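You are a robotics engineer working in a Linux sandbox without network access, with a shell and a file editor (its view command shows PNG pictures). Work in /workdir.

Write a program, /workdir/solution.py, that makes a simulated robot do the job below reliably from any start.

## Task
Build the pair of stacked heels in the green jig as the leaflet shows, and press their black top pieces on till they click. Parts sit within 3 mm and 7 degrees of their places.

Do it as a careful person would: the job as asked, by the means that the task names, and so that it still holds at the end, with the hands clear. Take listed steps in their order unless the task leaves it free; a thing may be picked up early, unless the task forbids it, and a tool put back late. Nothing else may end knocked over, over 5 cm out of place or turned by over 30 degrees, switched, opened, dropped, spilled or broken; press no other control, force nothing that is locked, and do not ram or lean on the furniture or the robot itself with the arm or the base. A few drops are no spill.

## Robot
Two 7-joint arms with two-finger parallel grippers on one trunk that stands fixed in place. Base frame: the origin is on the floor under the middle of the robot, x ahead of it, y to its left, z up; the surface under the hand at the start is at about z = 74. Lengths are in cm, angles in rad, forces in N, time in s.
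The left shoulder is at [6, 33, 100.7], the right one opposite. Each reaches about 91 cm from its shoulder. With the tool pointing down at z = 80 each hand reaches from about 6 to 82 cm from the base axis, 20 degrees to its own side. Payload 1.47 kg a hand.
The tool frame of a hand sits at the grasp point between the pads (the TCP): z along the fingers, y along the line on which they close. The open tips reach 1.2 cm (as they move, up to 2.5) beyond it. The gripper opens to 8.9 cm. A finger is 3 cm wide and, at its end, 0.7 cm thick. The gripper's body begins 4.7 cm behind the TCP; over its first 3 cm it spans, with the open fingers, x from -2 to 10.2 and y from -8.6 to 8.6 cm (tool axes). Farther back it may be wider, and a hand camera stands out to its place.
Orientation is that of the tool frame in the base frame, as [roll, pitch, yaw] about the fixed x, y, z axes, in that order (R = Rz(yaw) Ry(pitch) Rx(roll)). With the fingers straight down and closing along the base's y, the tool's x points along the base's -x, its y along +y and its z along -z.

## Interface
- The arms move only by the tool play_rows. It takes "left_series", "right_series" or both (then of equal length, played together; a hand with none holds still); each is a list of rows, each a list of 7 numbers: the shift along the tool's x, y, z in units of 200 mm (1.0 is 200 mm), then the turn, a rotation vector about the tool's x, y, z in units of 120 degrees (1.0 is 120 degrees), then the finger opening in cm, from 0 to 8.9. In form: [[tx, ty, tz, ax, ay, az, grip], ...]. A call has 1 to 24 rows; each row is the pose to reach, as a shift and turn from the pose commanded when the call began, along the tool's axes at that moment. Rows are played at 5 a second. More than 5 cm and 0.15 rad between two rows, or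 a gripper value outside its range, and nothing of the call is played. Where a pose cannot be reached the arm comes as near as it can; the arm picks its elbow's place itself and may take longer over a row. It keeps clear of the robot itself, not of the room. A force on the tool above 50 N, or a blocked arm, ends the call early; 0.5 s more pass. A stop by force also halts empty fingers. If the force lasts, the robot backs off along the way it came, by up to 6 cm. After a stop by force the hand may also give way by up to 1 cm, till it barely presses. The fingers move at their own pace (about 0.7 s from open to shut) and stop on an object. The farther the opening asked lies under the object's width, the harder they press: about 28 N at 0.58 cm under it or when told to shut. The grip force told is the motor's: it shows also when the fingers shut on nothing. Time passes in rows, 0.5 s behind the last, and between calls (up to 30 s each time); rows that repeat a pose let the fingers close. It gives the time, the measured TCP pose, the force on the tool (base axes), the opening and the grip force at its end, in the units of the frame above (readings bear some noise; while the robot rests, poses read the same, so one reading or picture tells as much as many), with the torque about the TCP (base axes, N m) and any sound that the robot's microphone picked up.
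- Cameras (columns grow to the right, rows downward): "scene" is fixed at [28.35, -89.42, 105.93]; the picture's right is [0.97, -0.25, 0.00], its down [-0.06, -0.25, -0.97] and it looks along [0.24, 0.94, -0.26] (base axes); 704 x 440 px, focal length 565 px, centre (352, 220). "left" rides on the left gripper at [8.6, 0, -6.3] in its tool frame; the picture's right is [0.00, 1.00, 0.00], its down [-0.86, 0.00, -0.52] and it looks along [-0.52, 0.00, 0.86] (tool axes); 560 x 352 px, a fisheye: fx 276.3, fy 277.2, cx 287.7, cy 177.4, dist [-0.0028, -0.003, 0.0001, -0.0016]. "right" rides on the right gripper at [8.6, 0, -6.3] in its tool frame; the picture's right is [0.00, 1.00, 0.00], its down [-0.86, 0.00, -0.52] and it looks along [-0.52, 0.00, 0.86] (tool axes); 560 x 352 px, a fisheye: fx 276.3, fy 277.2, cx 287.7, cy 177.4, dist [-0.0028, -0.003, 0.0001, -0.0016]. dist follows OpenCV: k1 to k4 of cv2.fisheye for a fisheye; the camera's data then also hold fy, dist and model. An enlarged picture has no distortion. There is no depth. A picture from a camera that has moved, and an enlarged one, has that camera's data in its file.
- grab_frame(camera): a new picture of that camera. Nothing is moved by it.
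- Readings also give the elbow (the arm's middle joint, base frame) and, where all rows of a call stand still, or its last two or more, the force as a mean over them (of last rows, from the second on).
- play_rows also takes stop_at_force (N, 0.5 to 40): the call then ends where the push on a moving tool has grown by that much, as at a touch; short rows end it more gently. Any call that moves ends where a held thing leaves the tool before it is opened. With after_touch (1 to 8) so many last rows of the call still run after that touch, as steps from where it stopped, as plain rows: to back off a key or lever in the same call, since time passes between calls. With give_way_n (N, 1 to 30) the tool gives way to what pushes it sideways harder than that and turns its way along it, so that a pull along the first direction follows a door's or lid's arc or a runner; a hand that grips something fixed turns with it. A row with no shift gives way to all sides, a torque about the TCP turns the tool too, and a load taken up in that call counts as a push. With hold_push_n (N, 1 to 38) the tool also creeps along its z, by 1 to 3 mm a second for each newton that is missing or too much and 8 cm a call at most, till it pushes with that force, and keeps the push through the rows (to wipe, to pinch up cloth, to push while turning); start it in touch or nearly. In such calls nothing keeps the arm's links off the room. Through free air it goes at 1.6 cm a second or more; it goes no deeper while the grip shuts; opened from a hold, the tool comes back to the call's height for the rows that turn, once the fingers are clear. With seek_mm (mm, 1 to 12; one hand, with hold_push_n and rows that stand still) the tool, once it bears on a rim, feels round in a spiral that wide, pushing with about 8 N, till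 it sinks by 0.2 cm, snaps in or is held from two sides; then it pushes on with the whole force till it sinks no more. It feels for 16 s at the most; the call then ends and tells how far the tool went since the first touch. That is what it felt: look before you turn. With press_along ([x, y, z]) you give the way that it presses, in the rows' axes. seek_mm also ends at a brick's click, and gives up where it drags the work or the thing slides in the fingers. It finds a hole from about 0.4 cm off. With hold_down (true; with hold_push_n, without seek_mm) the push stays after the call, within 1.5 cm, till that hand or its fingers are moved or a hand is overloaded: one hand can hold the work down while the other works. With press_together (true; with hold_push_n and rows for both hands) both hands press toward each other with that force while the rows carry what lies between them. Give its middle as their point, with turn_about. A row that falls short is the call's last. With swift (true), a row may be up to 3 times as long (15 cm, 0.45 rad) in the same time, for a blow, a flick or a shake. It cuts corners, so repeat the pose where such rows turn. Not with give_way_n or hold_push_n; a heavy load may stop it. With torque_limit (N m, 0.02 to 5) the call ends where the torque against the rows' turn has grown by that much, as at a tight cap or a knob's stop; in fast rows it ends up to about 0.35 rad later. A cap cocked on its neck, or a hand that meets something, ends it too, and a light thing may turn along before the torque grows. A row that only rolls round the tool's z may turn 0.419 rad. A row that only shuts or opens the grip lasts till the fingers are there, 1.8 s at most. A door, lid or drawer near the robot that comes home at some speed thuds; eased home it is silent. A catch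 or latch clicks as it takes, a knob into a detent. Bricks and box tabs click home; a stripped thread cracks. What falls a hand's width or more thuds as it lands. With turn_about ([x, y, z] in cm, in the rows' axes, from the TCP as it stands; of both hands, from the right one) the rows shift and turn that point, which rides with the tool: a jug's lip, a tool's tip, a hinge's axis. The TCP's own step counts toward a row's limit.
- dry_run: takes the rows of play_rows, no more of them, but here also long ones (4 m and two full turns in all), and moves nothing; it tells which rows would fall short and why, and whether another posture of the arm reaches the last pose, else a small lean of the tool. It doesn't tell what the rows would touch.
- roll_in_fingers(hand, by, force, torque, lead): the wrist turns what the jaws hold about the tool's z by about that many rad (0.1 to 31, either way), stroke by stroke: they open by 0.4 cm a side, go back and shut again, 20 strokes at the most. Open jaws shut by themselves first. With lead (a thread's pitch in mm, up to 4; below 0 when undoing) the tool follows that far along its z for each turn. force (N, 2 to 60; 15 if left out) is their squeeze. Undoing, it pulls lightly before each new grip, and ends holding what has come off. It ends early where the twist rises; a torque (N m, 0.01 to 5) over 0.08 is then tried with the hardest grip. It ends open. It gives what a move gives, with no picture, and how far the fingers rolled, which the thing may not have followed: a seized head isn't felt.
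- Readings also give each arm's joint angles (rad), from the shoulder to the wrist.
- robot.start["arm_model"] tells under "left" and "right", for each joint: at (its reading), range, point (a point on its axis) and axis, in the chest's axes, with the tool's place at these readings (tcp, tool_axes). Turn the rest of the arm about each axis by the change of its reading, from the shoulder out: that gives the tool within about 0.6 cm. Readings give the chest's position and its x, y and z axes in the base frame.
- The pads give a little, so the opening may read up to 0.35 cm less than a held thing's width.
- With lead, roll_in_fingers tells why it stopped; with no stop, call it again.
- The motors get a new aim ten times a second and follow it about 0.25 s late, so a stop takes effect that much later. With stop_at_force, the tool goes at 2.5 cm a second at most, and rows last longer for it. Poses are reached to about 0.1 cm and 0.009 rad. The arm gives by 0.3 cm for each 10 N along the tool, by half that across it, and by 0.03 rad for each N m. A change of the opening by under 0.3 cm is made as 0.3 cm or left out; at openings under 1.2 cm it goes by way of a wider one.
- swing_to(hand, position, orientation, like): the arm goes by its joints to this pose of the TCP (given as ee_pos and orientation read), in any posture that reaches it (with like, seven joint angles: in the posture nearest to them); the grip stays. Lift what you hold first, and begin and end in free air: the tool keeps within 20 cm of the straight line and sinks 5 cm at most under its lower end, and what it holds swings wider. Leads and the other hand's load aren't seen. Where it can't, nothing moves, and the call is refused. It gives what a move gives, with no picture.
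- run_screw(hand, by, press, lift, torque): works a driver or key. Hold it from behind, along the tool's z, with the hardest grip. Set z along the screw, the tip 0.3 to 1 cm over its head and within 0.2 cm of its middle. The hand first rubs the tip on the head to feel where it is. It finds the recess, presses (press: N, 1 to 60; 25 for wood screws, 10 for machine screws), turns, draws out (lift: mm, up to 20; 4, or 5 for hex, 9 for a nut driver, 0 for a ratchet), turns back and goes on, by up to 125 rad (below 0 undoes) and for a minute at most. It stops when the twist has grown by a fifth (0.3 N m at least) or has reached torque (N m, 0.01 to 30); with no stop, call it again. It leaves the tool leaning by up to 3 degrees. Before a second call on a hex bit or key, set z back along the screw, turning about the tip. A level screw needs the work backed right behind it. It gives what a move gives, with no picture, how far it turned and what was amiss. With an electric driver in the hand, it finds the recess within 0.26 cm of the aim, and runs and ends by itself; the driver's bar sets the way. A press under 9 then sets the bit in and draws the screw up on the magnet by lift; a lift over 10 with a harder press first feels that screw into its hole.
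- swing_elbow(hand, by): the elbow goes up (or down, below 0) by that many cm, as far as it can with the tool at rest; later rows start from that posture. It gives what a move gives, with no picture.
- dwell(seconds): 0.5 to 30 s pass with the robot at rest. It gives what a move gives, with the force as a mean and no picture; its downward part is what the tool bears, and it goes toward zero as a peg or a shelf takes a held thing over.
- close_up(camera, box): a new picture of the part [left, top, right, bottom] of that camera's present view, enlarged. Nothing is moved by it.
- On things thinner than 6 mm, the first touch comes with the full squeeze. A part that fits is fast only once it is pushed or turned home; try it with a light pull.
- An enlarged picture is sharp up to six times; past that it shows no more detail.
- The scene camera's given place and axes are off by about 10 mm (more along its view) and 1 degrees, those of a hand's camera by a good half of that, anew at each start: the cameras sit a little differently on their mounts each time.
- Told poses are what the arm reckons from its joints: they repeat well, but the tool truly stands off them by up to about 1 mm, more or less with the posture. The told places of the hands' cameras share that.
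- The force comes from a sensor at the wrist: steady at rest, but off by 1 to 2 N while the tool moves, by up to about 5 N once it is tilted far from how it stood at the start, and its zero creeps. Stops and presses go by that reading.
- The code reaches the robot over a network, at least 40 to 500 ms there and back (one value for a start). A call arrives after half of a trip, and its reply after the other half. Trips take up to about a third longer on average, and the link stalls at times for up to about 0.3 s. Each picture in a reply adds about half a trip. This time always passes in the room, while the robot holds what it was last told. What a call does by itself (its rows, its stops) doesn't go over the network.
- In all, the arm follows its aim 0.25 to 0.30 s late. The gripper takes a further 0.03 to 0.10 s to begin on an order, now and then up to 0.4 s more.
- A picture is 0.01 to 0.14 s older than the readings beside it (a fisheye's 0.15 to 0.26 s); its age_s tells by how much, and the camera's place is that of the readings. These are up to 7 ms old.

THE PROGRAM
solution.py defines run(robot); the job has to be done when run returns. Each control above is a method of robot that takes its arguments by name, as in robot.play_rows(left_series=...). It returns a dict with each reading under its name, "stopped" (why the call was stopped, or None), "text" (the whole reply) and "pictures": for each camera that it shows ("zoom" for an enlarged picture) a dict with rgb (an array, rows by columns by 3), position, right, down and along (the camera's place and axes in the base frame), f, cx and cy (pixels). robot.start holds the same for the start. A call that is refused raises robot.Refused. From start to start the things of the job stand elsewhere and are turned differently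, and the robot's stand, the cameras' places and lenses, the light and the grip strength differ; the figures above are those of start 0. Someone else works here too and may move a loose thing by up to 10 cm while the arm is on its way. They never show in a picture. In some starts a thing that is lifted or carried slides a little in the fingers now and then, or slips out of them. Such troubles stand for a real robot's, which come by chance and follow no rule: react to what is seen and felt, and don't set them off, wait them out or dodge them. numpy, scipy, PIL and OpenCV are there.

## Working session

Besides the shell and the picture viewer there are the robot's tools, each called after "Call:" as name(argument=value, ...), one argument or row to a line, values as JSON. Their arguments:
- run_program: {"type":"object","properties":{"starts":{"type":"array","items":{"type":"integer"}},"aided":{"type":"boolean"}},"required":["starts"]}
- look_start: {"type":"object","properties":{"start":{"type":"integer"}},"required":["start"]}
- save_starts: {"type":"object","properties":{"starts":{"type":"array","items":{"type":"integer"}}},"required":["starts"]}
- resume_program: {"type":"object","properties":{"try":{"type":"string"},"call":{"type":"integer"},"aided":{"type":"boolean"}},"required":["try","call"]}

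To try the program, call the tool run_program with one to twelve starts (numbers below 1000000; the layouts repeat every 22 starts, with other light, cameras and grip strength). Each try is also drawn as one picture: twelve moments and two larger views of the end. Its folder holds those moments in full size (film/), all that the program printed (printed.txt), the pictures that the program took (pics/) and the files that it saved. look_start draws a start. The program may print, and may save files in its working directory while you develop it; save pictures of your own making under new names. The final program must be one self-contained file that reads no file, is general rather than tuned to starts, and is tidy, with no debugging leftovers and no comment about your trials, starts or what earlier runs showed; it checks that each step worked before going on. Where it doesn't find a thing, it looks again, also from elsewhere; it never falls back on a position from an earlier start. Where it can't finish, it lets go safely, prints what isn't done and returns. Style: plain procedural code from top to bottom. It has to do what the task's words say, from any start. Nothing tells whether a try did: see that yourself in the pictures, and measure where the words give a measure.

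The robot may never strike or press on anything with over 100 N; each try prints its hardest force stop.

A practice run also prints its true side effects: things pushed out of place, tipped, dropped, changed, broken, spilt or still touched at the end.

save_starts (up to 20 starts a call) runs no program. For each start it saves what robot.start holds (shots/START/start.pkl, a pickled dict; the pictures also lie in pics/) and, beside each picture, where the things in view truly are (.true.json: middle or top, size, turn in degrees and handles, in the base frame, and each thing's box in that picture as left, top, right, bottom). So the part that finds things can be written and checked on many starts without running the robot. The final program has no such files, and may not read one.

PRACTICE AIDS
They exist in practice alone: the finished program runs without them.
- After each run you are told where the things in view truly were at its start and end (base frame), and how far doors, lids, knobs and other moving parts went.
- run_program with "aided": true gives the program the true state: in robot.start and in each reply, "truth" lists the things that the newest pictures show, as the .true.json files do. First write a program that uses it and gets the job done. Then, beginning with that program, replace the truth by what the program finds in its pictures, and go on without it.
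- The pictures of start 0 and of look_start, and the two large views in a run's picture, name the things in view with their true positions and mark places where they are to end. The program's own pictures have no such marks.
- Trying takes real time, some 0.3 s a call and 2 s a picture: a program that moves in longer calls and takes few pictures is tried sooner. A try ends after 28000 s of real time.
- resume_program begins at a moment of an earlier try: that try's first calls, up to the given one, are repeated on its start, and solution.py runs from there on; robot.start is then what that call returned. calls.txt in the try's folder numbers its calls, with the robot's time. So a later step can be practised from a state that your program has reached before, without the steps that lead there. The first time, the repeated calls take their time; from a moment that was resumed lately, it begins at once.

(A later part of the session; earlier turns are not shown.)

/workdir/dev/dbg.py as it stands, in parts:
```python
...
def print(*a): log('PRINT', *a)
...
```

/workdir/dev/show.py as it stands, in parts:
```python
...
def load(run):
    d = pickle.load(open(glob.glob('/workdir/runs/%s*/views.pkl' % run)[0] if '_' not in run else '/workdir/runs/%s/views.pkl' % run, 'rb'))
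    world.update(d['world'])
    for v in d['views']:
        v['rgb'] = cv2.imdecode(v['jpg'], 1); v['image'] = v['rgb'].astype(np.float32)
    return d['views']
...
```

```bash
cd /workdir; for s in 2 3 4 5 7 8 9 10; do echo "== $s"; grep -E 'TROUBLE|placed|DROPPED|left the tool|mount' runs/009_start$s/log.txt | cut -c1-250; done
```

```text
== 2
[45 112] mount left (0.47 0.38 -0.43 | 0.2 -0.2 -0.1) jig (66.12 -10.00 75.52 | 0.0 0.0 -90.0)
[45 112] mount right (-0.40 0.37 0.83 | -0.3 -0.0 -0.1) jig (66.12 -10.02 75.45 | 0.0 0.0 -90.1)
[70 200] placed seat True False (66.12 -4.02 76.45 | 0.0 0.0 -90.1) (66.13 -4.04 76.43 | -0.2 -0.4 -90.0) [('heel seat', [66.2, -4.0, 75.7], -90.0, 0)]
[83 231] placed seat True False (66.12 -15.95 76.45 | 0.0 0.0 -89.8) (66.19 -15.94 76.41 | -0.1 0.5 -90.3) [('heel seat', [66.3, -16.0, 75.7], -90.0, 0)]
[96 263] placed dowel True False (65.73 -5.12 79.95 | 0.0 0.0 67.9) (65.75 -5.14 79.91 | 0.1 -0.9 67.9) [('heel seat', [66.2, -4.0, 75.7], -90.0, 0), ('heel dowel', [65.8, -5.1, 77.7], -22.0, 0)]
[109 294] placed dowel True False (65.80 -17.11 79.95 | 0.0 0.0 67.9) (65.81 -17.11 79.82 | 0.1 -0.8 67.9) [('heel seat', [66.3, -16.0, 75.7], -90.0, 0), ('heel dowel', [65.9, -17.1, 77.7], -22.0, 0)]
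[123 330] placed dowel True False (65.77 -2.88 80.02 | 0.0 0.0 -68.0) (65.79 -2.86 79.90 | -0.1 -0.6 -68.0) [('heel seat', [66.3, -4.0, 75.7], -90.0, 0), ('heel dowel', [65.8, -2.9, 77.7], -113.0, 0)]
[126 334] TROUBLE a hole of the holder is empty []
[140 372] TROUBLE a hole of the holder is empty []
[143 376] TROUBLE a hole of the holder is empty []
[147 387] TROUBLE a hole of the holder is empty []
[150 391] TROUBLE a hole of the holder is empty []
[164 429] TROUBLE a hole of the holder is empty []
[167 433] TROUBLE a hole of the holder is empty []
== 3
[45 110] mount left (0.18 -0.26 -0.44 | 0.1 0.2 0.4) jig (61.23 -15.07 75.52 | 0.0 0.0 -90.0)
[45 110] mount right (-0.19 0.07 0.49 | -0.2 -0.1 0.8) jig (61.33 -15.03 75.42 | 0.0 0.0 -90.2)
[61 171] placed seat True False (61.33 -21.02 76.42 | 0.0 0.0 -90.1) (61.39 -21.11 76.38 | 0.1 -0.7 -89.8) [('heel seat', [61.3, -21.0, 75.7], -90.0, 0)]
[74 200] placed seat True False (61.32 -9.05 76.42 | 0.0 0.0 -90.1) (61.33 -9.12 76.40 | 0.2 -0.3 -90.1) [('heel seat', [61.3, -9.1, 75.7], -90.0, 0)]
[87 233] placed dowel True False (61.04 -19.99 79.92 | 0.0 0.0 67.8) (61.03 -19.99 79.81 | -0.2 -1.1 67.8) [('heel seat', [61.3, -21.0, 75.7], -91.0, 0), ('heel dowel', [60.9, -19.9, 77.7], -22.0, 0)]
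[100 265] placed dowel True False (61.00 -22.14 79.92 | 0.0 0.0 67.8) (60.98 -22.15 79.84 | -0.1 -0.9 67.8) [('heel seat', [61.3, -21.0, 75.7], -91.0, 0), ('heel dowel', [60.9, -22.1, 77.7], 0.0, 0)]
[114 301] placed dowel True False (60.87 -8.07 80.02 | 0.0 0.0 -68.0) (60.95 -8.03 79.93 | 0.0 -1.2 -68.0) [('heel seat', [61.3, -9.1, 75.7], -91.0, 0), ('heel dowel', [60.9, -8.0, 77.7], -112.0, 0)]
[127 330] placed dowel True False (60.89 -10.23 80.02 | 0.0 0.0 -68.0) (60.90 -10.22 79.92 | -0.1 -1.1 -68.0) [('heel seat', [61.3, -9.1, 75.7], -90.0, 0), ('heel dowel', [60.9, -10.2, 77.7], -113.0, 0)]
[143 370] placed brown True False (61.37 -9.12 77.42 | 0.0 0.0 -89.9) (61.42 -9.03 77.40 | -1.2 1.3 -90.4) [('heel seat', [61.3, -9.1, 75.7], -90.0, 0), ('heel dowel', [60.9, -8.0, 77.7], -110.0, 0), ('heel dowel', [60.9, -10.2, 77.7], -112.0, 0), ('
[157 404] placed brown True False (61.46 -21.02 77.42 | 0.0 0.0 -90.8) (61.51 -21.01 77.40 | -0.4 -1.1 -90.6) [('heel seat', [61.3, -21.0, 75.7], -91.0, 0), ('heel dowel', [60.9, -19.9, 77.7], -21.0, 0), ('heel dowel', [60.9, -22.1, 77.7], 1.0, 0), (
== 4
[45 115] mount left (0.11 -0.11 -0.29 | -0.2 -0.0 0.8) jig (61.27 9.95 75.51 | 0.0 0.0 -90.0)
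[45 115] mount right (0.17 0.68 -1.73 | -0.2 0.4 0.5) jig (61.27 9.93 75.44 | 0.0 0.0 -90.1)
[72 210] placed seat True False (61.28 3.91 76.44 | 0.0 0.0 -90.3) (61.26 3.93 76.39 | -0.2 -0.6 -89.9) [('heel seat', [61.2, 4.0, 75.7], -90.0, 0)]
[87 251] placed seat True False (61.23 15.97 76.51 | 0.0 0.0 -89.9) (61.33 15.99 76.50 | -0.1 -0.1 -90.0) [('heel seat', [61.3, 16.0, 75.7], -90.0, 0)]
[101 291] placed dowel True False (60.86 2.83 79.94 | 0.0 0.0 67.9) (60.87 2.82 79.80 | -0.1 -0.9 67.9) [('heel seat', [61.3, 4.0, 75.7], -90.0, 0), ('heel dowel', [60.8, 2.9, 77.7], -67.0, 0)]
[114 323] placed dowel True False (60.87 5.06 79.94 | 0.0 0.0 67.9) (60.93 5.04 79.73 | -0.1 -1.1 67.9) [('heel seat', [61.3, 4.0, 75.7], -90.0, 0), ('heel dowel', [60.9, 5.2, 77.7], -67.0, 0)]
[128 361] placed dowel True False (61.00 14.92 80.01 | 0.0 0.0 -68.0) (61.01 14.92 79.80 | -0.0 -1.0 -68.0) [('heel seat', [61.3, 16.0, 75.7], -89.0, 0), ('heel dowel', [60.9, 14.9, 77.7], 180.0, 0)]
[141 392] placed dowel True False (60.95 17.04 80.01 | 0.0 0.0 -68.0) (60.95 17.05 79.93 | -0.1 -0.9 -68.0) [('heel seat', [61.3, 16.0, 75.7], -89.0, 0), ('heel dowel', [60.9, 17.1, 77.7], 157.0, 0)]
[156 431] placed brown True False (61.37 4.00 77.44 | 0.0 0.0 -90.5) (61.42 4.00 77.46 | -0.5 1.5 -90.7) [('heel seat', [61.3, 4.0, 75.7], -90.0, 0), ('heel dowel', [60.9, 5.1, 77.7], -68.0, 0), ('heel dowel', [60.9, 2.9, 77.7], -70.0, 0), ('heel lif
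[170 470] placed brown True False (61.36 15.95 77.51 | 0.0 0.0 -88.7) (61.38 15.94 77.48 | -0.4 -1.0 -88.7) [('heel seat', [61.3, 16.0, 75.7], -89.0, 0), ('heel dowel', [60.9, 17.1, 77.7], 157.0, 0), ('heel dowel', [60.9, 14.9, 77.7], 180.0, 0), ('he
== 5
[45 112] mount left (0.13 0.01 -0.22 | 0.3 -0.1 0.1) jig (61.23 -0.06 75.55 | 0.0 0.0 -90.0)
[45 112] mount right (-0.35 0.76 0.26 | 0.1 0.1 -0.6) jig (61.21 0.03 75.45 | 0.0 0.0 -90.0)
[53 157] TROUBLE the fingers did not close on the seat []
[56 160] TROUBLE a seat is not where it was []
[62 173]   . play_ r 24  [57.4, -37.7, 83.02] F [-0.4, -0.3, -0.2] gap 4.79 0.1 ['stopped in row 7 (right hand): the held thing left the tool; the commanded pose is now the measured one']
[62 175] TROUBLE the right hand did not get where it was sent (stopped in row 7 (right hand): the held thing left the tool; the commanded pose is now the measured one) []
[64 180] DROPPED [{'name': 'heel seat', 'centre': [72.9, 9.8, 74.7], 'size': [5.8, 5.7, 1.5], 'yaw': -34.0, 'tilt': 0, 'foot_top_z': [74.0, 75.5]}, {'name': 'heel dowel', 'centre': [72.0, 29.1, 76.9], 'size': [0.8, 0.8, 4.6], 'yaw': -71.0, 'tilt': 0,
[80 223] placed seat True False (61.20 6.04 76.45 | 0.0 0.0 -89.9) (61.20 6.03 76.40 | -0.2 -0.3 -89.7) [('heel seat', [61.2, 6.0, 75.7], -90.0, 0)]
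[94 261] placed seat True False (61.24 -6.01 76.55 | 0.0 0.0 -90.0) (61.20 -6.03 76.52 | -0.1 0.1 -89.8) [('heel seat', [61.2, -6.0, 75.7], -90.0, 0)]
[107 295] placed dowel True False (60.81 -4.91 80.05 | 0.0 0.0 -68.0) (60.81 -4.92 79.82 | -0.1 -1.1 -68.0) [('heel seat', [61.2, -6.1, 75.7], -90.0, 0), ('heel dowel', [60.8, -5.0, 77.7], -136.0, 0)]
[121 333] placed dowel True False (60.79 4.96 79.95 | 0.0 0.0 68.0) (60.75 4.96 79.89 | 0.2 -1.0 68.0) [('heel seat', [61.2, 6.0, 75.7], -90.0, 0), ('heel dowel', [60.7, 4.9, 77.7], -44.0, 0)]
[134 364] placed dowel True False (60.70 7.15 79.95 | 0.0 0.0 68.0) (60.71 7.14 79.88 | 0.2 -1.1 68.0) [('heel seat', [61.2, 6.0, 75.7], -90.0, 0), ('heel dowel', [60.7, 7.1, 77.7], -44.0, 0)]
[149 402] placed dowel True False (60.81 -7.20 80.05 | 0.0 0.0 -68.0) (60.79 -7.20 79.97 | -0.2 -1.2 -68.0) [('heel seat', [61.2, -6.1, 75.7], -90.0, 0), ('heel dowel', [60.8, -7.2, 77.7], -158.0, 0)]
[155 416]   . play_ l 24  [61.78, 15.27, 83.92] F [0.3, 0.1, -0.2] gap 4.68 0.1 ['stopped in row 21 (left hand): the held thing left the tool; the commanded pose is now the measured one']
[155 420] TROUBLE the left hand did not get where it was sent (stopped in row 21 (left hand): the held thing left the tool; the commanded pose is now the measured one) []
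[157 424] DROPPED [{'name': 'heel seat', 'centre': [61.2, -6.1, 75.7], 'size': [5.8, 5.7, 1.5], 'yaw': -90.0, 'tilt': 0, 'foot_top_z': [75.0, 76.5]}, {'name': 'heel dowel', 'centre': [60.8, -5.0, 77.7], 'size': [0.8, 0.8, 4.6], 'yaw': -136.0, 'tilt':
== 7
[45 117] mount left (-0.65 -0.01 -0.59 | -0.5 0.0 0.0) jig (61.14 -9.96 75.54 | 0.0 0.0 -90.0)
[45 117] mount right (-0.17 -0.18 -0.62 | 0.0 -0.2 -0.1) jig (61.13 -10.04 75.42 | 0.0 0.0 -90.0)
[61 180] placed seat True False (61.11 -4.06 76.42 | 0.0 0.0 -90.5) (61.11 -4.05 76.41 | -0.2 -0.0 -90.2) [('heel seat', [61.2, -4.0, 75.7], -90.0, 0)]
[74 213] placed seat True False (61.13 -16.02 76.42 | 0.0 0.0 -90.0) (61.11 -16.02 76.35 | -0.4 0.1 -89.9) [('heel seat', [61.2, -16.0, 75.7], -90.0, 0)]
[88 254] placed dowel True False (60.75 -2.82 80.04 | 0.0 0.0 -68.0) (60.78 -2.81 79.81 | 0.2 -1.0 -68.0) [('heel dowel', [60.9, -3.0, 77.7], -136.0, 0), ('heel seat', [61.3, -4.1, 75.7], -91.0, 0)]
[101 285] placed dowel True False (60.81 -5.08 80.04 | 0.0 0.0 -68.0) (60.79 -5.09 79.86 | 0.1 -1.1 -68.0) [('heel dowel', [60.9, -5.2, 77.7], -113.0, 0), ('heel seat', [61.3, -4.1, 75.7], -90.0, 0)]
[115 325] placed dowel True False (60.69 -17.14 79.92 | 0.0 0.0 68.0) (60.70 -17.15 79.77 | 0.0 -0.8 68.0) [('heel seat', [61.3, -16.0, 75.7], -90.0, 0), ('heel dowel', [60.8, -17.1, 77.7], -22.0, 0)]
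[128 355] placed dowel True False (60.74 -14.87 79.92 | 0.0 0.0 -68.0) (60.77 -14.85 79.93 | 0.2 -1.2 -68.0) [('heel seat', [61.3, -15.9, 75.7], -90.0, 0), ('heel dowel', [60.8, -14.8, 77.7], -180.0, 0)]
[143 395] placed brown True False (61.24 -4.06 77.54 | 0.0 0.0 -89.5) (61.24 -4.07 77.54 | -0.4 -0.9 -89.5) [('heel dowel', [60.9, -3.0, 77.7], -135.0, 0), ('heel dowel', [60.9, -5.2, 77.7], -113.0, 0), ('heel lift', [61.3, -4.1, 77.0], -90.0, 0), ('
[157 434] placed brown True False (61.15 -15.92 77.42 | 0.0 0.0 -90.0) (61.17 -15.90 77.43 | -0.1 -1.0 -90.1) [('heel seat', [61.3, -15.9, 75.7], -90.0, 0), ('heel dowel', [60.8, -14.8, 77.7], -180.0, 0), ('heel dowel', [60.8, -17.0, 77.7], -22.0, 0)
[164 452]   . play_ l 24  [49.73, 8.93, 83.96] F [0.2, 0.5, 0.0] gap 4.6 0.1 ['stopped in row 14 (left hand): the held thing left the tool; the commanded pose is now the measured one']
[164 456] TROUBLE the left hand did not get where it was sent (stopped in row 14 (left hand): the held thing left the tool; the commanded pose is now the measured one) []
[166 459] DROPPED [{'name': 'heel seat', 'centre': [61.3, -15.9, 75.7], 'size': [5.8, 5.7, 1.5], 'yaw': -90.0, 'tilt': 0, 'foot_top_z': [75.0, 76.5]}, {'name': 'heel dowel', 'centre': [60.9, -3.0, 77.7], 'size': [0.8, 0.8, 4.6], 'yaw': -135.0, 'tilt'
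== 8
[45 111] mount left (0.12 -0.32 0.10 | -0.6 0.5 -0.3) jig (66.30 -9.99 75.56 | 0.0 0.0 -89.9)
[45 111] mount right (0.20 0.34 -0.05 | 0.3 0.2 0.0) jig (66.28 -10.01 75.38 | 0.0 0.0 -90.1)
[81 233] placed seat True False (66.28 -4.03 76.38 | 0.0 0.0 -90.1) (66.28 -3.97 76.33 | -0.1 0.4 -90.2) [('heel seat', [66.3, -4.0, 75.7], -90.0, 0)]
[95 268] placed seat True False (66.25 -16.00 76.38 | 0.0 0.0 -90.1) (66.25 -15.91 76.39 | -0.1 -0.0 -90.2) [('heel seat', [66.2, -15.9, 75.7], -90.0, 0)]
[108 301] placed dowel True False (65.86 -17.05 79.88 | 0.0 0.0 67.9) (65.81 -17.05 79.88 | 0.2 -1.0 67.9) [('heel seat', [66.2, -16.0, 75.7], -90.0, 0), ('heel dowel', [65.7, -17.1, 77.7], 0.0, 0)]
[121 331] placed dowel True False (65.83 -14.93 79.88 | 0.0 0.0 67.9) (65.88 -14.96 79.86 | 0.1 -1.1 67.9) [('heel seat', [66.2, -16.0, 75.7], -90.0, 0), ('heel dowel', [65.8, -14.9, 77.7], 0.0, 0)]
[135 368] placed dowel True False (65.90 -2.90 80.06 | 0.0 0.0 -67.9) (65.92 -2.89 79.96 | 0.1 -1.1 -67.9) [('heel dowel', [65.9, -2.9, 77.7], -136.0, 0), ('heel seat', [66.3, -4.0, 75.7], -90.0, 0)]
[149 399] placed dowel True False (65.96 -5.16 80.06 | 0.0 0.0 -111.9) (65.94 -5.13 80.00 | -0.0 -1.1 -111.9) [('heel dowel', [65.8, -5.2, 77.7], -180.0, 0), ('heel seat', [66.3, -4.1, 75.7], -90.0, 0)]
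== 9
[45 111] mount left (0.04 -0.01 -0.58 | -0.3 0.1 -0.2) jig (61.25 -10.06 75.55 | 0.0 0.0 -90.1)
[45 111] mount right (0.37 0.27 -0.12 | 0.0 0.7 0.1) jig (61.29 -10.03 75.48 | 0.0 0.0 -90.1)
[60 170] placed seat True False (61.28 -16.04 76.48 | 0.0 0.0 -90.1) (61.35 -15.99 76.41 | 0.0 0.4 -90.4) [('heel seat', [61.3, -16.0, 75.7], -90.0, 0)]
[75 208] placed seat True False (61.26 -4.00 76.48 | 0.0 0.0 -90.1) (61.27 -3.97 76.43 | 0.1 0.3 -90.0) [('heel seat', [61.2, -4.0, 75.7], -90.0, 0)]
[89 245] placed dowel True False (60.83 -2.92 80.05 | 0.0 0.0 -68.1) (60.81 -2.93 79.92 | -0.1 -1.1 -68.1) [('heel seat', [61.2, -4.0, 75.7], -90.0, 0), ('heel dowel', [60.8, -2.9, 77.7], -180.0, 0)]
[102 275] placed dowel True False (60.82 -5.17 80.05 | 0.0 0.0 -68.1) (60.80 -5.18 79.89 | -0.0 -1.2 -68.1) [('heel seat', [61.2, -4.1, 75.7], -90.0, 0), ('heel dowel', [60.8, -5.2, 77.7], 180.0, 0)]
[116 312] placed dowel True False (60.97 -17.08 79.98 | 0.0 0.0 67.9) (60.99 -17.10 79.88 | -0.2 -0.5 67.9) [('heel seat', [61.3, -16.0, 75.7], -90.0, 0), ('heel dowel', [60.9, -17.1, 77.7], -22.0, 0)]
[129 341] placed dowel True False (60.99 -14.94 79.98 | 0.0 0.0 -68.1) (61.00 -14.94 79.95 | -0.1 -0.7 -68.1) [('heel seat', [61.3, -16.0, 75.7], -90.0, 0), ('heel dowel', [60.9, -14.9, 77.7], -158.0, 0)]
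[143 378] placed brown True False (61.18 -4.16 77.55 | 0.0 0.0 -90.2) (61.20 -4.20 77.42 | -0.2 -1.2 -90.0) [('heel seat', [61.2, -4.1, 75.7], -90.0, 0), ('heel dowel', [60.8, -3.0, 77.7], 180.0, 0), ('heel dowel', [60.8, -5.2, 77.7], 180.0, 0), ('he
[157 417] placed brown True False (61.36 -16.04 77.48 | 0.0 0.0 -89.9) (61.36 -16.03 77.44 | -0.1 -1.1 -90.1) [('heel seat', [61.3, -16.0, 75.7], -90.0, 0), ('heel dowel', [60.9, -14.9, 77.7], -158.0, 0), ('heel dowel', [60.9, -17.1, 77.7], -22.0, 0)
== 10
[45 114] mount left (-0.39 0.12 -0.63 | 0.1 0.1 -0.3) jig (61.25 0.02 75.61 | 0.0 0.0 -89.9)
[45 114] mount right (0.41 -0.40 2.24 | -0.0 0.1 -0.3) jig (61.22 0.02 75.47 | 0.0 0.0 -89.9)
[59 167] placed seat True False (61.26 -5.97 76.61 | 0.0 0.0 -89.9) (61.24 -5.94 76.59 | -0.4 0.3 -90.2) [('heel seat', [61.2, -6.0, 75.7], -90.0, 0)]
[73 202] placed seat True False (61.21 5.99 76.61 | 0.0 0.0 -89.8) (61.17 5.99 76.61 | -0.1 -0.2 -90.1) [('heel seat', [61.2, 6.0, 75.7], -90.0, 0)]
[87 243] placed dowel True False (60.77 7.10 79.97 | 0.0 0.0 68.1) (60.77 7.09 79.91 | -0.1 -1.1 68.1) [('heel seat', [61.2, 6.0, 75.7], -90.0, 0), ('heel dowel', [60.7, 7.1, 77.7], -22.0, 0)]
[100 275] placed dowel True False (60.75 4.88 79.97 | 0.0 0.0 68.1) (60.70 4.90 79.91 | 0.1 -1.1 68.1) [('heel seat', [61.2, 6.0, 75.7], -90.0, 0), ('heel dowel', [60.7, 4.9, 77.7], -22.0, 0)]
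[114 312] placed dowel True False (60.86 -7.03 80.11 | 0.0 0.0 -67.9) (60.88 -7.03 79.87 | -0.0 -1.1 -67.9) [('heel dowel', [60.9, -7.2, 77.7], -180.0, 0), ('heel seat', [61.3, -6.1, 75.7], -90.0, 0)]
[128 344] placed dowel True False (60.90 -4.92 80.11 | 0.0 0.0 -67.9) (60.90 -4.92 80.03 | -0.0 -1.1 -67.9) [('heel dowel', [60.9, -5.0, 77.7], -179.0, 0), ('heel seat', [61.3, -6.1, 75.7], -90.0, 0)]
[143 386] placed brown True False (61.17 6.07 77.47 | 0.0 0.0 -90.3) (61.17 6.08 77.44 | -0.9 1.1 -90.3) [('heel seat', [61.2, 6.0, 75.7], -90.0, 0), ('heel dowel', [60.7, 4.9, 77.7], -22.0, 0), ('heel dowel', [60.7, 7.1, 77.7], -20.0, 0), ('heel lif
[158 428] placed brown True False (61.33 -6.10 77.61 | 0.0 0.0 -89.8) (61.36 -6.15 77.59 | -0.5 -1.4 -89.4) [('heel dowel', [60.9, -5.0, 77.7], -180.0, 0), ('heel dowel', [60.9, -7.2, 77.7], 179.0, 0), ('heel lift', [61.2, -6.1, 77.0], -90.0, 0), ('h
```

```bash
cd /workdir; for s in 0 1 2 3 4 5 6 7 8 9 10 11; do echo "== $s pics $(ls runs/009_start$s/pics/*.png | wc -l) $(du -sm runs/009_start$s/pics | cut -f1)MB last $(ls runs/009_start$s/pics/*.png | tail -1)"; done; for r in 007_start3 007_start10 008_start3; do echo "$r $(ls runs/$r/pics/*.png | wc -l) $(du -sm runs/$r/pics | cut -f1)MB $(tail -1 runs/$r/log.txt | cut -c1-100)"; done; python3 -c "
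from PIL import Image; import glob
for s in (2,3,4,5,7,8,9,10):
    t=0
    for f in glob.glob('runs/009_start%d/pics/*.png'%s):
        w,h=Image.open(f).size; t+=w*h
    print(s,t/1e6)
"; ls runs/009_start3/pics | tail -5; ls -la runs/009_start3 runs/009_start6
```

```text
== 0 pics 34 12MB last runs/009_start0/pics/099_zoom.png
== 1 pics 40 12MB last runs/009_start1/pics/134_zoom.png
== 2 pics 70 22MB last runs/009_start2/pics/204_left.png
== 3 pics 58 23MB last runs/009_start3/pics/199_zoom.png
== 4 pics 58 19MB last runs/009_start4/pics/208_right.png
== 5 pics 62 20MB last runs/009_start5/pics/200_zoom.png
== 6 pics 41 14MB last runs/009_start6/pics/142_zoom.png
== 7 pics 59 19MB last runs/009_start7/pics/205_left.png
== 8 pics 58 19MB last runs/009_start8/pics/199_zoom.png
== 9 pics 58 21MB last runs/009_start9/pics/199_zoom.png
== 10 pics 57 19MB last runs/009_start10/pics/195_zoom.png
== 11 pics 43 16MB last runs/009_start11/pics/139_zoom.png
007_start3 99 37MB [374 687] real time 742.4204556941986
007_start10 99 33MB [366 700] real time 736.0192408561707
008_start3 3 1MB [52 72] real time 46.65432333946228
2 17.98784
3 15.97184
4 15.85536
5 16.52736
7 16.05248
8 15.50592
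9 15.97184
10 15.65824
193_right.png
194_zoom.json
194_zoom.png
199_zoom.json
199_zoom.png
runs/009_start3:
total 100
drwxr-xr-x  4 agent agent  4096 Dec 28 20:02 .
drwxr-xr-x 35 agent agent  4096 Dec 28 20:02 ..
drwxr-xr-x  2 agent agent 12288 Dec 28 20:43 .link
-rw-r--r--  1 agent agent 15038 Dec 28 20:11 log.txt
drwxr-xr-x  2 agent agent  4096 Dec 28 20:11 pics
-rw-r--r--  1 agent agent     0 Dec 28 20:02 printed.txt
-rw-r--r--  1 agent agent 59165 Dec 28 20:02 solution.py

runs/009_start6:
total 14092
drwxr-xr-x  4 agent agent     4096 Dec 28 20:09 .
drwxr-xr-x 35 agent agent     4096 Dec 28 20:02 ..
-rw-r--r--  1 agent agent     2392 Jan  1  1970 calls.txt
drwxr-xr-x  2 agent agent     4096 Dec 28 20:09 film
-rw-r--r--  1 agent agent  1487174 Jan  1  1970 film.png
-rw-r--r--  1 agent agent     9264 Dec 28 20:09 log.txt
drwxr-xr-x  2 agent agent     4096 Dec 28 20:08 pics
-rw-r--r--  1 agent agent        0 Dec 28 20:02 printed.txt
-rw-r--r--  1 agent agent    59165 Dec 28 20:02 solution.py
-rw-r--r--  1 agent agent 12844444 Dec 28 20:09 views.pkl
```

```bash
cd /workdir; (dmesg 2>/dev/null | tail -5); sed -n '/mount right/,$p' runs/009_start0/log.txt | cut -c1-250 | sed -n 1,30p; echo; sed -n '/\[123 /,$p' runs/009_start2/log.txt | cut -c1-200 | head -20
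```

```text
[45 113] mount right (0.45 -0.41 -0.55 | -0.1 -0.0 0.2) jig (61.16 0.06 75.43 | 0.0 0.0 -90.0)
[45 113] ===== seat right 3.1 (48.96 -31.48 75.60 | 0.0 0.1 -109.5) (61.23 6.08 76.55 | 0.0 0.0 -90.0) (0.00 0.05 1.33 | 180.0 0.0 180.0) 
[46 113]   . play_ l 24  [42.06, 35.61, 94.77] F [0.2, -0.2, -0.1] gap 8.87 0.1 
[47 136]   . play_ l 9  [36.04, 46.07, 97.94] F [0.3, 0.1, -0.4] gap 8.87 0.0 
[48 138]   . play_ r 19  [49.06, -31.47, 83.21] F [0.1, 0.3, -0.1] gap 7.27 0.1 
[51 143]   . play_ r 20 {'stop_at_force': 5} [48.99, -31.49, 76.84] F [0.5, 0.4, 0.1] gap 7.27 0.0 
[52 150]   . play_ r 3  [48.98, -31.49, 76.86] F [0.5, 0.4, 0.0] gap 5.69 26.8 
[53 152]   . play_ r 23  [61.32, 1.03, 84.43] F [0.4, 0.5, -0.4] gap 5.69 27.2 
[54 157] load seat (-0.02 0.04 -0.04 | -0.0 0.3 -0.0) ['0.89'] [('heel seat', [61.4, 1.0, 82.3], -90.0, 0)]
[54 157] place [('pocket', '(61.18 6.02 75.44 | ', '0.78')]
[55 157]   . play_ r 23 {'stop_at_force': 5} [61.37, 3.33, 84.36] F [0.6, 0.5, -0.4] gap 5.69 27.4 
[55 159] feel seat False [ 0.18 -2.68  6.56]
[56 159]   . play_ r 5  [61.19, 1.01, 84.5] F [0.4, 0.5, -0.3] gap 5.69 27.2 
[57 161] load seat (0.06 0.04 0.00 | 0.2 -0.1 0.1) ['0.85'] [('heel seat', [61.2, 0.9, 82.4], -90.0, 0)]
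[57 161] place [('pocket', '(61.22 5.99 75.45 | ', '0.76')]
[58 161]   . play_ r 23 {'stop_at_force': 5} [61.21, 3.29, 84.46] F [0.4, 0.3, -0.3] gap 5.69 27.6 
[58 164] feel seat False [ 0.01 -2.74  6.66]
[59 164]   . play_ r 5  [61.15, 1.12, 84.39] F [0.4, 0.3, -0.6] gap 5.69 27.4 
[60 165] load seat (-0.05 -0.04 -0.03 | -0.1 0.1 -0.1) ['0.90'] [('heel seat', [61.2, 1.0, 82.3], -90.0, 0)]
[60 165] place [('pocket', '(61.16 6.05 75.42 | ', '0.76')]
[61 165]   . play_ r 24 {'stop_at_force': 5} [61.24, 3.31, 84.45] F [0.5, 0.1, -0.6] gap 5.69 28.3 
[61 168] feel seat False [ 0.07 -2.83  6.62]
[62 168]   . play_ r 5  [61.2, 1.01, 84.5] F [0.6, 0.3, -0.5] gap 5.69 26.9 
[63 170] load seat (-0.00 -0.02 0.03 | -0.1 -0.1 -0.0) ['0.91'] [('heel seat', [61.2, 0.9, 82.3], -90.0, 0)]
[63 170] place [('pocket', '(61.20 6.03 75.46 | ', '0.77')]
[64 170]   . play_ r 23 {'stop_at_force': 5} [61.17, 3.39, 84.38] F [0.0, 0.3, -0.5] gap 5.69 27.3 
[64 172] feel seat False [-0.05 -2.52  6.58]
[65 172]   . play_ r 5  [61.25, 1.05, 84.46] F [0.4, 0.3, -0.4] gap 5.69 27.4 
[66 174] load seat (0.02 0.02 -0.01 | -0.1 0.0 -0.0) ['0.89'] [('heel seat', [61.3, 1.0, 82.3], -90.0, 0)]
[66 174] place [('pocket', '(61.19 6.01 75.44 | ', '0.77')]

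[123 330] placed dowel True False (65.77 -2.88 80.02 | 0.0 0.0 -68.0) (65.79 -2.86 79.90 | -0.1 -0.6 -68.0) [('heel seat', [66.3, -4.0, 75.7], -90.0, 0), ('heel dowel', [65.8, -2.9, 77.7], -113.0, 0)]
[123 330] ===== dowel left 3.6 (81.18 7.56 79.20 | 0.0 0.0 -25.5) (65.72 -14.90 80.02 | 0.0 0.0 -68.0) (-1.20 0.00 0.35 | 180.0 -20.0 0.0) 
[124 330]   . play_ l 11  [80.12, 8.07, 84.26] F [-0.2, -0.1, 0.1] gap 1.96 0.0 
[126 334] TROUBLE a hole of the holder is empty []
[127 334]   . play_ l 8  [76.24, 9.43, 94.15] F [-0.3, -0.1, -0.1] gap 8.89 0.1 
[129 338]   . play_ l 20  [40.94, 40.06, 102.12] F [-0.3, -0.1, -0.4] gap 8.89 0.0 
[131 344]   . play_ l 14  [40.91, 12.07, 102.13] F [-0.3, 0.1, -0.4] gap 8.89 0.0 
[133 348]   . play_ l 13  [65.91, 12.03, 102.15] F [-0.3, -0.1, -0.4] gap 8.89 0.0 
[135 351]   . play_ l 14  [65.86, 40.05, 102.24] F [-0.4, 0.0, -0.5] gap 8.89 0.0 
[136 355] ===== dowel right 1.1 (73.02 -38.25 79.20 | 0.0 0.0 -7.8) (65.72 -14.90 80.02 | 0.0 0.0 68.0) (0.70 0.00 0.68 | 180.0 0.0 0.0) 
[137 355]   . play_ l 15  [35.97, 45.96, 97.96] F [0.1, 0.0, 0.0] gap 8.89 0.0 
[138 367]   . play_ r 18  [73.69, -38.24, 84.0] F [0.2, 0.1, 0.5] gap 1.96 0.1 
[140 372] TROUBLE a hole of the holder is empty []
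[140 372] ===== dowel right 1.1 (73.72 -33.30 79.20 | 0.0 0.0 -7.8) (65.72 -14.90 80.02 | 0.0 0.0 68.0) (0.70 0.00 0.68 | 180.0 0.0 0.0) 
[141 372]   . play_ r 6  [74.4, -33.35, 84.06] F [0.3, 0.0, 0.4] gap 1.96 0.1 
[143 376] TROUBLE a hole of the holder is empty []
[143 376] ===== dowel left 3.4 (79.68 11.80 79.20 | 0.0 0.0 -25.4) (65.72 -14.90 80.02 | 0.0 0.0 -68.0) (-1.20 0.00 0.35 | 180.0 -20.0 0.0) 
[144 376]   . play_ r 19  [36.01, -46.0, 98.01] F [0.7, 0.0, 0.3] gap 1.96 0.1 
[145 381]   . play_ l 23  [78.65, 12.33, 84.38] F [0.1, 0.1, -0.1] gap 1.96 0.0 
[147 387] TROUBLE a hole of the holder is empty []
```

```bash
cd /workdir; grep -n "did not get" runs/009_start11/log.txt | head -3; sed -n '/TROUBLE the right hand did not/,+8p' runs/009_start11/log.txt | cut -c1-330 | head -24; grep -B8 -m1 "did not get" runs/009_start11/log.txt | cut -c1-330; cat dev/show.py
```

```text
100:[112 310] TROUBLE the right hand did not get where it was sent (None) []
103:[113 313] TROUBLE the right hand did not get where it was sent (None) []
106:[114 316] TROUBLE the right hand did not get where it was sent (None) []
[112 310] TROUBLE the right hand did not get where it was sent (None) []
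[112 310] ===== dowel right 1.1 (61.13 4.80 79.20 | 0.0 0.0 28.1) (60.78 -19.96 80.09 | 0.0 0.0 68.0) (0.70 0.00 0.68 | 180.0 0.0 0.0) 
[113 310]   . play_ r 5  [61.64, 3.09, 84.31] F [0.3, 0.0, -0.6] gap 1.95 0.0 
[113 313] TROUBLE the right hand did not get where it was sent (None) []
[113 313] ===== dowel right 1.1 (61.13 4.80 79.20 | 0.0 0.0 28.1) (60.78 -19.96 80.09 | 0.0 0.0 68.0) (0.70 0.00 0.68 | 180.0 0.0 0.0) 
[114 313]   . play_ r 5  [61.65, 3.1, 84.32] F [0.3, 0.0, -0.8] gap 1.95 0.0 
[114 316] TROUBLE the right hand did not get where it was sent (None) []
[114 316] ===== dowel right 1.1 (61.13 4.80 79.20 | 0.0 0.0 28.1) (60.78 -19.96 80.09 | 0.0 0.0 68.0) (0.70 0.00 0.68 | 180.0 0.0 0.0) 
[115 316]   . play_ r 5  [61.75, 3.14, 84.3] F [0.3, 0.1, -0.3] gap 1.95 0.1 
[115 319] TROUBLE the right hand did not get where it was sent (None) []
[115 319] ===== dowel right 1.1 (61.13 4.80 79.20 | 0.0 0.0 28.1) (60.78 -19.96 80.09 | 0.0 0.0 68.0) (0.70 0.00 0.68 | 180.0 0.0 0.0) 
[116 319]   . play_ r 5  [61.75, 3.13, 84.2] F [0.5, 0.2, -0.4] gap 1.95 0.1 
[116 323] TROUBLE the right hand did not get where it was sent (None) []
[116 323] ===== dowel right 1.1 (61.13 4.80 79.20 | 0.0 0.0 28.1) (60.78 -19.96 80.09 | 0.0 0.0 68.0) (0.70 0.00 0.68 | 180.0 0.0 0.0) 
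[117 323]   . play_ r 5  [61.76, 3.14, 84.22] F [0.4, 0.2, -0.3] gap 1.95 0.1 
[117 326] TROUBLE the right hand did not get where it was sent (None) []
[117 326] ===== dowel right 1.1 (61.13 4.80 79.20 | 0.0 0.0 28.1) (60.78 -19.96 80.09 | 0.0 0.0 68.0) (0.70 0.00 0.68 | 180.0 0.0 0.0) 
[118 326]   . play_ r 5  [61.86, 3.16, 84.24] F [0.4, 0.1, -0.5] gap 1.95 0.2 
[118 329] TROUBLE the right hand did not get where it was sent (None) []
[118 329] ===== dowel right 1.1 (61.13 4.80 79.20 | 0.0 0.0 28.1) (60.78 -19.96 80.09 | 0.0 0.0 68.0) (0.70 0.00 0.68 | 180.0 0.0 0.0) 
[119 329]   . play_ r 5  [61.83, 3.26, 84.26] F [0.7, -0.1, -0.3] gap 1.95 0.1 
[119 332] TROUBLE the right hand did not get where it was sent (None) []
[119 332] ===== dowel right 1.1 (61.13 4.80 79.20 | 0.0 0.0 28.1) (60.78 -19.96 80.09 | 0.0 0.0 68.0) (0.70 0.00 0.68 | 180.0 0.0 0.0) 
[120 332]   . play_ r 5  [61.83, 3.25, 84.25] F [0.6, -0.1, -0.6] gap 1.95 0.2 
[107 297]   . play_ r 10 {'stop_at_force': 3.5} [60.59, -10.89, 81.31] F [0.3, 0.0, -0.1] gap 0.8 27.0 
[108 300]   . play_ r 5 {'stop_at_force': 5} [60.58, -10.91, 80.7] F [-0.1, -0.2, 3.0] gap 0.8 27.7 
[108 301] feel dowel True [ 0.03  0.01 -0.01]
[109 301]   . play_ r 3  [60.56, -10.92, 80.56] F [0.5, 0.2, -0.4] gap 1.95 0.1 
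[110 303]   . play_ r 7  [60.57, -10.94, 86.54] F [0.4, 0.1, -0.5] gap 1.95 0.0 
[111 305] placed dowel True False (60.82 -10.28 80.00 | 0.0 0.0 67.9) (60.87 -10.30 79.93 | -0.1 -1.1 67.9) [('heel seat', [61.3, -9.1, 75.7], -90.0, 0), ('heel dowel', [60.8, -10.2, 77.7], -44.0, 0)]
[111 305] ===== dowel right 1.1 (61.13 4.80 79.20 | 0.0 0.0 28.1) (60.78 -19.96 80.09 | 0.0 0.0 68.0) (0.70 0.00 0.68 | 180.0 0.0 0.0) 
[112 305]   . play_ r 10  [61.61, 3.12, 84.31] F [0.3, -0.2, -0.2] gap 1.95 0.0 
[112 310] TROUBLE the right hand did not get where it was sent (None) []
"""show.py run n1 n2 ... : pictures of calls with the fits drawn; out /tmp/a.png"""
import pickle, sys, glob
exec(''.join(open(f).read() for f in sorted(glob.glob('/workdir/dev/p[1-2]_*.py'))))
def load(run):
    d = pickle.load(open(glob.glob('/workdir/runs/%s*/views.pkl' % run)[0] if '_' not in run else '/workdir/runs/%s/views.pkl' % run, 'rb'))
    world.update(d['world'])
    for v in d['views']:
        v['rgb'] = cv2.imdecode(v['jpg'], 1); v['image'] = v['rgb'].astype(np.float32)
    return d['views']
def draw(v, fits=None, s=1.0, dots=True):
    im = cv2.resize(np.clip(v['rgb'] * min(2.0, 215 / np.percentile(v['rgb'], 99.5)), 0, 255).astype(np.uint8), None, fx=s, fy=s, interpolation=cv2.INTER_CUBIC)
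    for k, (kind, T, sup, blocks, guess, eye) in enumerate(v['fits'] if fits is None else fits):
        e = apply(inverse(T), eye[:3, 3]); rows = shape_edges(kind, e)
        rows = rows[((e - rows[:, :3]) * rows[:, 6:]).sum(1) >= 0]
        P = apply(T, rows[:, :3]); P = P[in_sight(v, P, blocks)]
        c = [(0, 255, 0), (255, 0, 255), (0, 200, 255), (255, 255, 0)][k % 4]
        for u in project(v, P, eye) if dots else []:
            cv2.circle(im, tuple(np.round((u * s - .5) * 16).astype(int)), 16, c, -1, cv2.LINE_AA, 4)
        cv2.putText(im, '%s %.2f' % (kind, sup), (4, 32 + 14 * k), 0, .45, c)
    cv2.putText(im, str(v['n']), (4, 15), 0, .5, (255, 255, 255))
    return im
def sheet(ims, cols=3, out='/tmp/a.png'):
    h, w = max(i.shape[0] for i in ims), max(i.shape[1] for i in ims); cols = min(cols, len(ims))
    W = np.zeros((-(-len(ims) // cols) * h, cols * w, 3), np.uint8)
    for k, i in enumerate(ims): W[k // cols * h:k // cols * h + i.shape[0], k % cols * w:k % cols * w + i.shape[1]] = i
    cv2.imwrite(out, W[..., ::-1])
if __name__ == '__main__':
    V = {v['n']: v for v in load(sys.argv[1])}
    opt = dict(a.split('=') for a in sys.argv[2:] if '=' in a)
    sheet([draw(V[int(n)], s=float(opt.get('s', 1)), dots='nodots' not in opt) for n in sys.argv[2:] if '=' not in n], int(opt.get('cols', 3)))
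```

```bash
cd /workdir; sed -n 50,60p runs/009_start0/calls.txt; cat > /tmp/sol_probe.py <<'E'
import numpy as np
def run(robot):
    s = robot.start
    print(s['text'][:900])
    r = robot.dry_run(right_series=[[-0.15,0,0,0,0,0,4.9]])
    print(r['text'][:900])
    r = robot.dry_run(right_series=[[0.15,0,0,0,0,0,4.9]])
    print(r['text'][:900])
    r = robot.play_rows(right_series=[[-0.05,0,0,0,0,0,4.9],[-0.1,0,0,0,0,0,4.9],[-0.15,0,0,0,0,0,4.9]])
    print(r['text'][:1500])
E
cp /tmp/sol_probe.py solution.py; python3 - <<'E'
import pickle
d=pickle.load(open('/workdir/shots/0/start.pkl','rb'))
for h in ('left','right'):
    m=d['arm_model'][h]
    for k in m: print(h,k,m[k])
E
```

```text
50 145.0 s close_up
51 150.0 s play_rows
52 151.7 s play_rows
53 157.1 s play_rows
54 157.3 s close_up
55 159.4 s play_rows
56 161.2 s play_rows
57 161.5 s close_up
58 163.6 s play_rows
59 165.4 s play_rows
60 165.7 s close_up
left at [0.27332, -0.04241, 0.02217, 2.05251, 0.00035, 1.13254, -2.84576]
left range [[-3.05433, 3.05433], [-2.02458, 2.05949], [-3.05433, 3.05433], [-0.05236, 3.15905], [-3.05433, 3.05433], [-1.65806, 3.10669], [-3.05433, 3.05433]]
left point [[6.0, 33.0, 0.0], [6.0, 33.0, 0.0], [4.8, 33.34, 29.27], [9.82, 31.81, 29.5], [42.63, 21.83, 21.95], [42.63, 21.83, 21.95], [49.9, 19.63, 12.24]]
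left axis [[0.0, 0.0, -1.0], [0.2699, 0.9629, 0.0], [0.0409, -0.0115, -0.9991], [0.2912, 0.9567, 0.0009], [-0.866, 0.2632, 0.4252], [0.291, 0.9567, 0.0006], [0.0007, -0.0009, 1.0]]
left slides [False, False, False, False, False, False, False]
left tcp [49.89, 19.64, -2.74]
left tool_axes [[-1.0, -0.0004, 0.0007], [-0.0004, 1.0, 0.0009], [-0.0007, 0.0009, -1.0]]
right at [1.45403, -0.32306, -0.87982, 2.06193, -0.25691, 1.29992, -2.47121]
right range [[-3.05433, 3.05433], [-2.02458, 2.05949], [-3.05433, 3.05433], [-0.05236, 3.15905], [-3.05433, 3.05433], [-1.65806, 3.10669], [-3.05433, 3.05433]]
right point [[6.0, -33.0, 0.0], [6.0, -33.0, 0.0], [4.92, -42.24, 27.78], [9.3, -39.56, 28.85], [37.94, -19.34, 26.86], [37.94, -19.34, 26.86], [43.89, -14.62, 17.15]]
right axis [[0.0, 0.0, 1.0], [-0.9932, 0.1165, 0.0], [-0.037, -0.3153, 0.9483], [-0.5479, 0.8, 0.2446], [0.7544, 0.5989, -0.2688], [-0.6218, 0.7832, -0.0001], [-0.0009, -0.0009, -1.0]]
right slides [False, False, False, False, False, False, False]
right tcp [43.87, -14.63, 2.17]
right tool_axes [[-1.0, -0.0006, 0.0009], [-0.0006, 1.0, -0.0009], [-0.0009, -0.0009, -1.0]]
```

Call:
resume_program(
  try="009_start0",
  call=55,
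)

```text
start 0: the program ran to its end; ended at 161 s after 3 calls; force stops 0; side effects: heel seat2 is still touched; picture: runs/010_start0/film.png
truly, at the start (base frame, cm): heel seat middle [77.3, 2.4, 74.7], turned -59.0 degrees; heel dowel middle [71.9, 25.6, 76.9], turned -61.0 degrees; heel dowel middle [74.3, 21.2, 76.9], turned -61.0 degrees; heel lift middle [35.1, 12.8, 74.5], turned 114.0 degrees; heel lift middle [39.7, 29.0, 74.5], turned 135.0 degrees; heel lift middle [39.7, 3.1, 74.5], turned -145.0 degrees; heel seat middle [49.0, -31.6, 74.7], turned -109.0 degrees; heel dowel middle [62.2, -22.0, 76.9], turned -57.0 degrees; heel dowel middle [65.0, -26.1, 76.9], turned -57.0 degrees; heel lift middle [42.0, -15.3, 74.5], turned 136.0 degrees; heel lift middle [64.8, -38.1, 74.5], turned -131.0 degrees; heel lift middle [49.3, -43.2, 74.5], turned -79.0 degrees; top piece middle [48.7, 45.1, 74.5], turned 101.0 degrees; top piece middle [78.8, -23.6, 74.5], turned 53.0 degrees; dowel holder middle [73.1, 23.4, 75.0], turned -61.0 degrees; dowel holder middle [63.6, -24.1, 75.0], turned -57.0 degrees
truly, at the end (base frame, cm): heel seat middle [77.3, 2.4, 74.7], turned -59.0 degrees; heel dowel middle [71.9, 25.6, 76.9], turned -61.0 degrees; heel dowel middle [74.3, 21.2, 76.9], turned -61.0 degrees; heel lift middle [35.1, 12.8, 74.5], turned 114.0 degrees; heel lift middle [39.7, 29.0, 74.5], turned 135.0 degrees; heel lift middle [39.7, 3.1, 74.5], turned -145.0 degrees; heel seat middle [61.4, 0.2, 82.3], turned -91.0 degrees; heel dowel middle [62.2, -22.0, 76.9], turned -57.0 degrees; heel dowel middle [65.0, -26.1, 76.9], turned -57.0 degrees; heel lift middle [42.0, -15.3, 74.5], turned 136.0 degrees; heel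 lift middle [64.8, -38.1, 74.5], turned -131.0 degrees; heel lift middle [49.3, -43.2, 74.5], turned -79.0 degrees; top piece middle [48.7, 45.1, 74.5], turned 101.0 degrees; top piece middle [78.8, -23.6, 74.5], turned 53.0 degrees; dowel holder middle [63.6, -24.1, 75.0], turned -57.0 degrees; dowel holder middle [73.1, 23.4, 75.0], turned -61.0 degrees
time: 159.4
left_ee_pos: [36.05, 46.01, 97.93]
left_orientation: [3.14, 0.005, 0.495]
left_contact_force: [0.3, 0.4, -0.2]
left_moment: [-0.05, 0.05, -0.02]
left_finger_gap: 8.87
left_finger_force: 0.1
left_joint angles: [-2.641, 0.705, 2.396, 2.443, -0.471, 1.293, 0.524]
left_elbow: [-6.4, 43.8, 125.49]
right_ee_pos: [61.39, 3.3, 84.37]
right_orientation: [3.14, -0.002, 1.56]
right_contact_force: [0.6, 0.5, -0.4]
right_moment: [-0.09, 0.1, 0.0]
right_finger_gap: 5.69
right_finger_force: 27.0
right_joint angles: [3.061, -1.428, -1.536, 1.164, -1.454, 1.658, -0.469]
right_elbow: [35.3, -30.11, 105.09]
right hand out of reach, approached as far as the arm can: row 6 (row 6: joint 1 at its end (1 is at the shoulder); short by 0.7 cm and 0.0 rad)
right joints allow a turn about the tool's z of: [3.491, -2.443]
chest position: [0.01, -0.01, 100.68]
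chest axes: [[1.0, 0.0, 0.0], [0.0, 1.0, 0.0
every row is in reach
right hand would fall short: row 1 (row 1: joint 1 at its end (1 is at the shoulder); short by 2.9 cm and 0.0 rad; another posture of the arm reaches the last pose)
time: 161.3
left_ee_pos: [36.05, 46.02, 97.93]
left_orientation: [3.138, 0.005, 0.495]
left_contact_force: [0.2, 0.4, -0.3]
left_moment: [-0.05, 0.03, -0.01]
left_finger_gap: 8.87
left_finger_force: 0.0
left_joint angles: [-2.641, 0.705, 2.396, 2.443, -0.471, 1.293, 0.524]
left_elbow: [-6.4, 43.8, 125.49]
right_ee_pos: [61.32, 0.34, 84.46]
right_orientation: [3.14, -0.002, 1.562]
right_contact_force: [0.2, 0.7, -0.5]
right_moment: [-0.12, 0.06, -0.01]
right_finger_gap: 5.69
right_finger_force: 27.1
right_joint angles: [2.955, -1.421, -1.529, 1.276, -1.442, 1.651, -0.466]
right_elbow: [35.41, -33.21, 105.3]
right joints allow a turn about the tool's z of: [3.491, -2.443]
chest position: [0.01, -0.01, 100.68]
chest axes: [[1.0, -0.0001, 0.0], [0.0001, 1.0, 0.0], [0.0, 0.0, 1.0]]
```

```bash
cd /workdir; ls runs/009_start2/pics/*.png | sed 's/.*\///' | tr '\n' ' '; cat runs/009_start2/pics/204_left.json | head -c 600; python3 - <<'E'
import cv2, numpy as np, glob
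fs=sorted(glob.glob('/workdir/runs/009_start2/pics/*zoom.png'))[-8:]
print(fs)
ims=[cv2.imread(f) for f in fs]
print([i.shape for i in ims])
h=max(i.shape[0] for i in ims); w=max(i.shape[1] for i in ims)
W=np.zeros((2*h,4*w,3),np.uint8)
for k,i in enumerate(ims): W[k//4*h:k//4*h+i.shape[0],k%4*w:k%4*w+i.shape[1]]=i
cv2.imwrite('/tmp/a.png',cv2.resize(W,None,fx=.8,fy=.8,interpolation=cv2.INTER_AREA))
E
```

```text
000_left.png 000_right.png 000_scene.png 004_left.png 007_left.png 009_left.png 012_left.png 017_right.png 020_right.png 022_right.png 025_right.png 029_zoom.png 032_zoom.png 035_zoom.png 037_zoom.png 040_zoom.png 042_zoom.png 047_zoom.png 049_zoom.png 052_zoom.png 054_zoom.png 057_zoom.png 059_zoom.png 065_right.png 066_zoom.png 077_right.png 078_zoom.png 083_zoom.png 090_zoom.png 093_right.png 094_zoom.png 099_zoom.png 106_zoom.png 108_right.png 109_zoom.png 114_zoom.png 121_zoom.png 123_right.png 124_zoom.png 129_zoom.png 136_zoom.png 140_left.png 141_zoom.png 145_zoom.png 152_zoom.png 154_left.png 155_zoom.png 157_left.png 160_left.png 162_left.png 164_left.png 166_left.png 170_right.png 171_zoom.png 173_right.png 174_zoom.png 178_left.png 179_zoom.png 181_left.png 182_zoom.png 184_left.png 186_left.png 188_left.png 191_left.png 193_left.png 196_right.png 197_zoom.png 200_right.png 201_zoom.png 204_left.png {"position": [83.99, 9.71, 93.24], "right": [-0.4295, -0.9031, 0.0006], "down": [-0.8854, 0.4212, 0.1965], "along": [-0.1776, 0.0839, -0.9805], "f": 276.3, "cx": 287.7, "cy": 177.4, "fy": 277.2, "dist": [-0.0028, -0.003, 0.0001, -0.0016], "model": "fisheye", "age_s": 0.222}['/workdir/runs/009_start2/pics/152_zoom.png', '/workdir/runs/009_start2/pics/155_zoom.png', '/workdir/runs/009_start2/pics/171_zoom.png', '/workdir/runs/009_start2/pics/174_zoom.png',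 '/workdir/runs/009_start2/pics/179_zoom.png', '/workdir/runs/009_start2/pics/182_zoom.png', '/workdir/runs/009_start2/pics/197_zoom.png', '/workdir/runs/009_start2/pics/201_zoom.png']
[(560, 560, 3), (560, 560, 3), (560, 560, 3), (560, 560, 3), (560, 560, 3), (560, 560, 3), (560, 560, 3), (560, 560, 3)]
```

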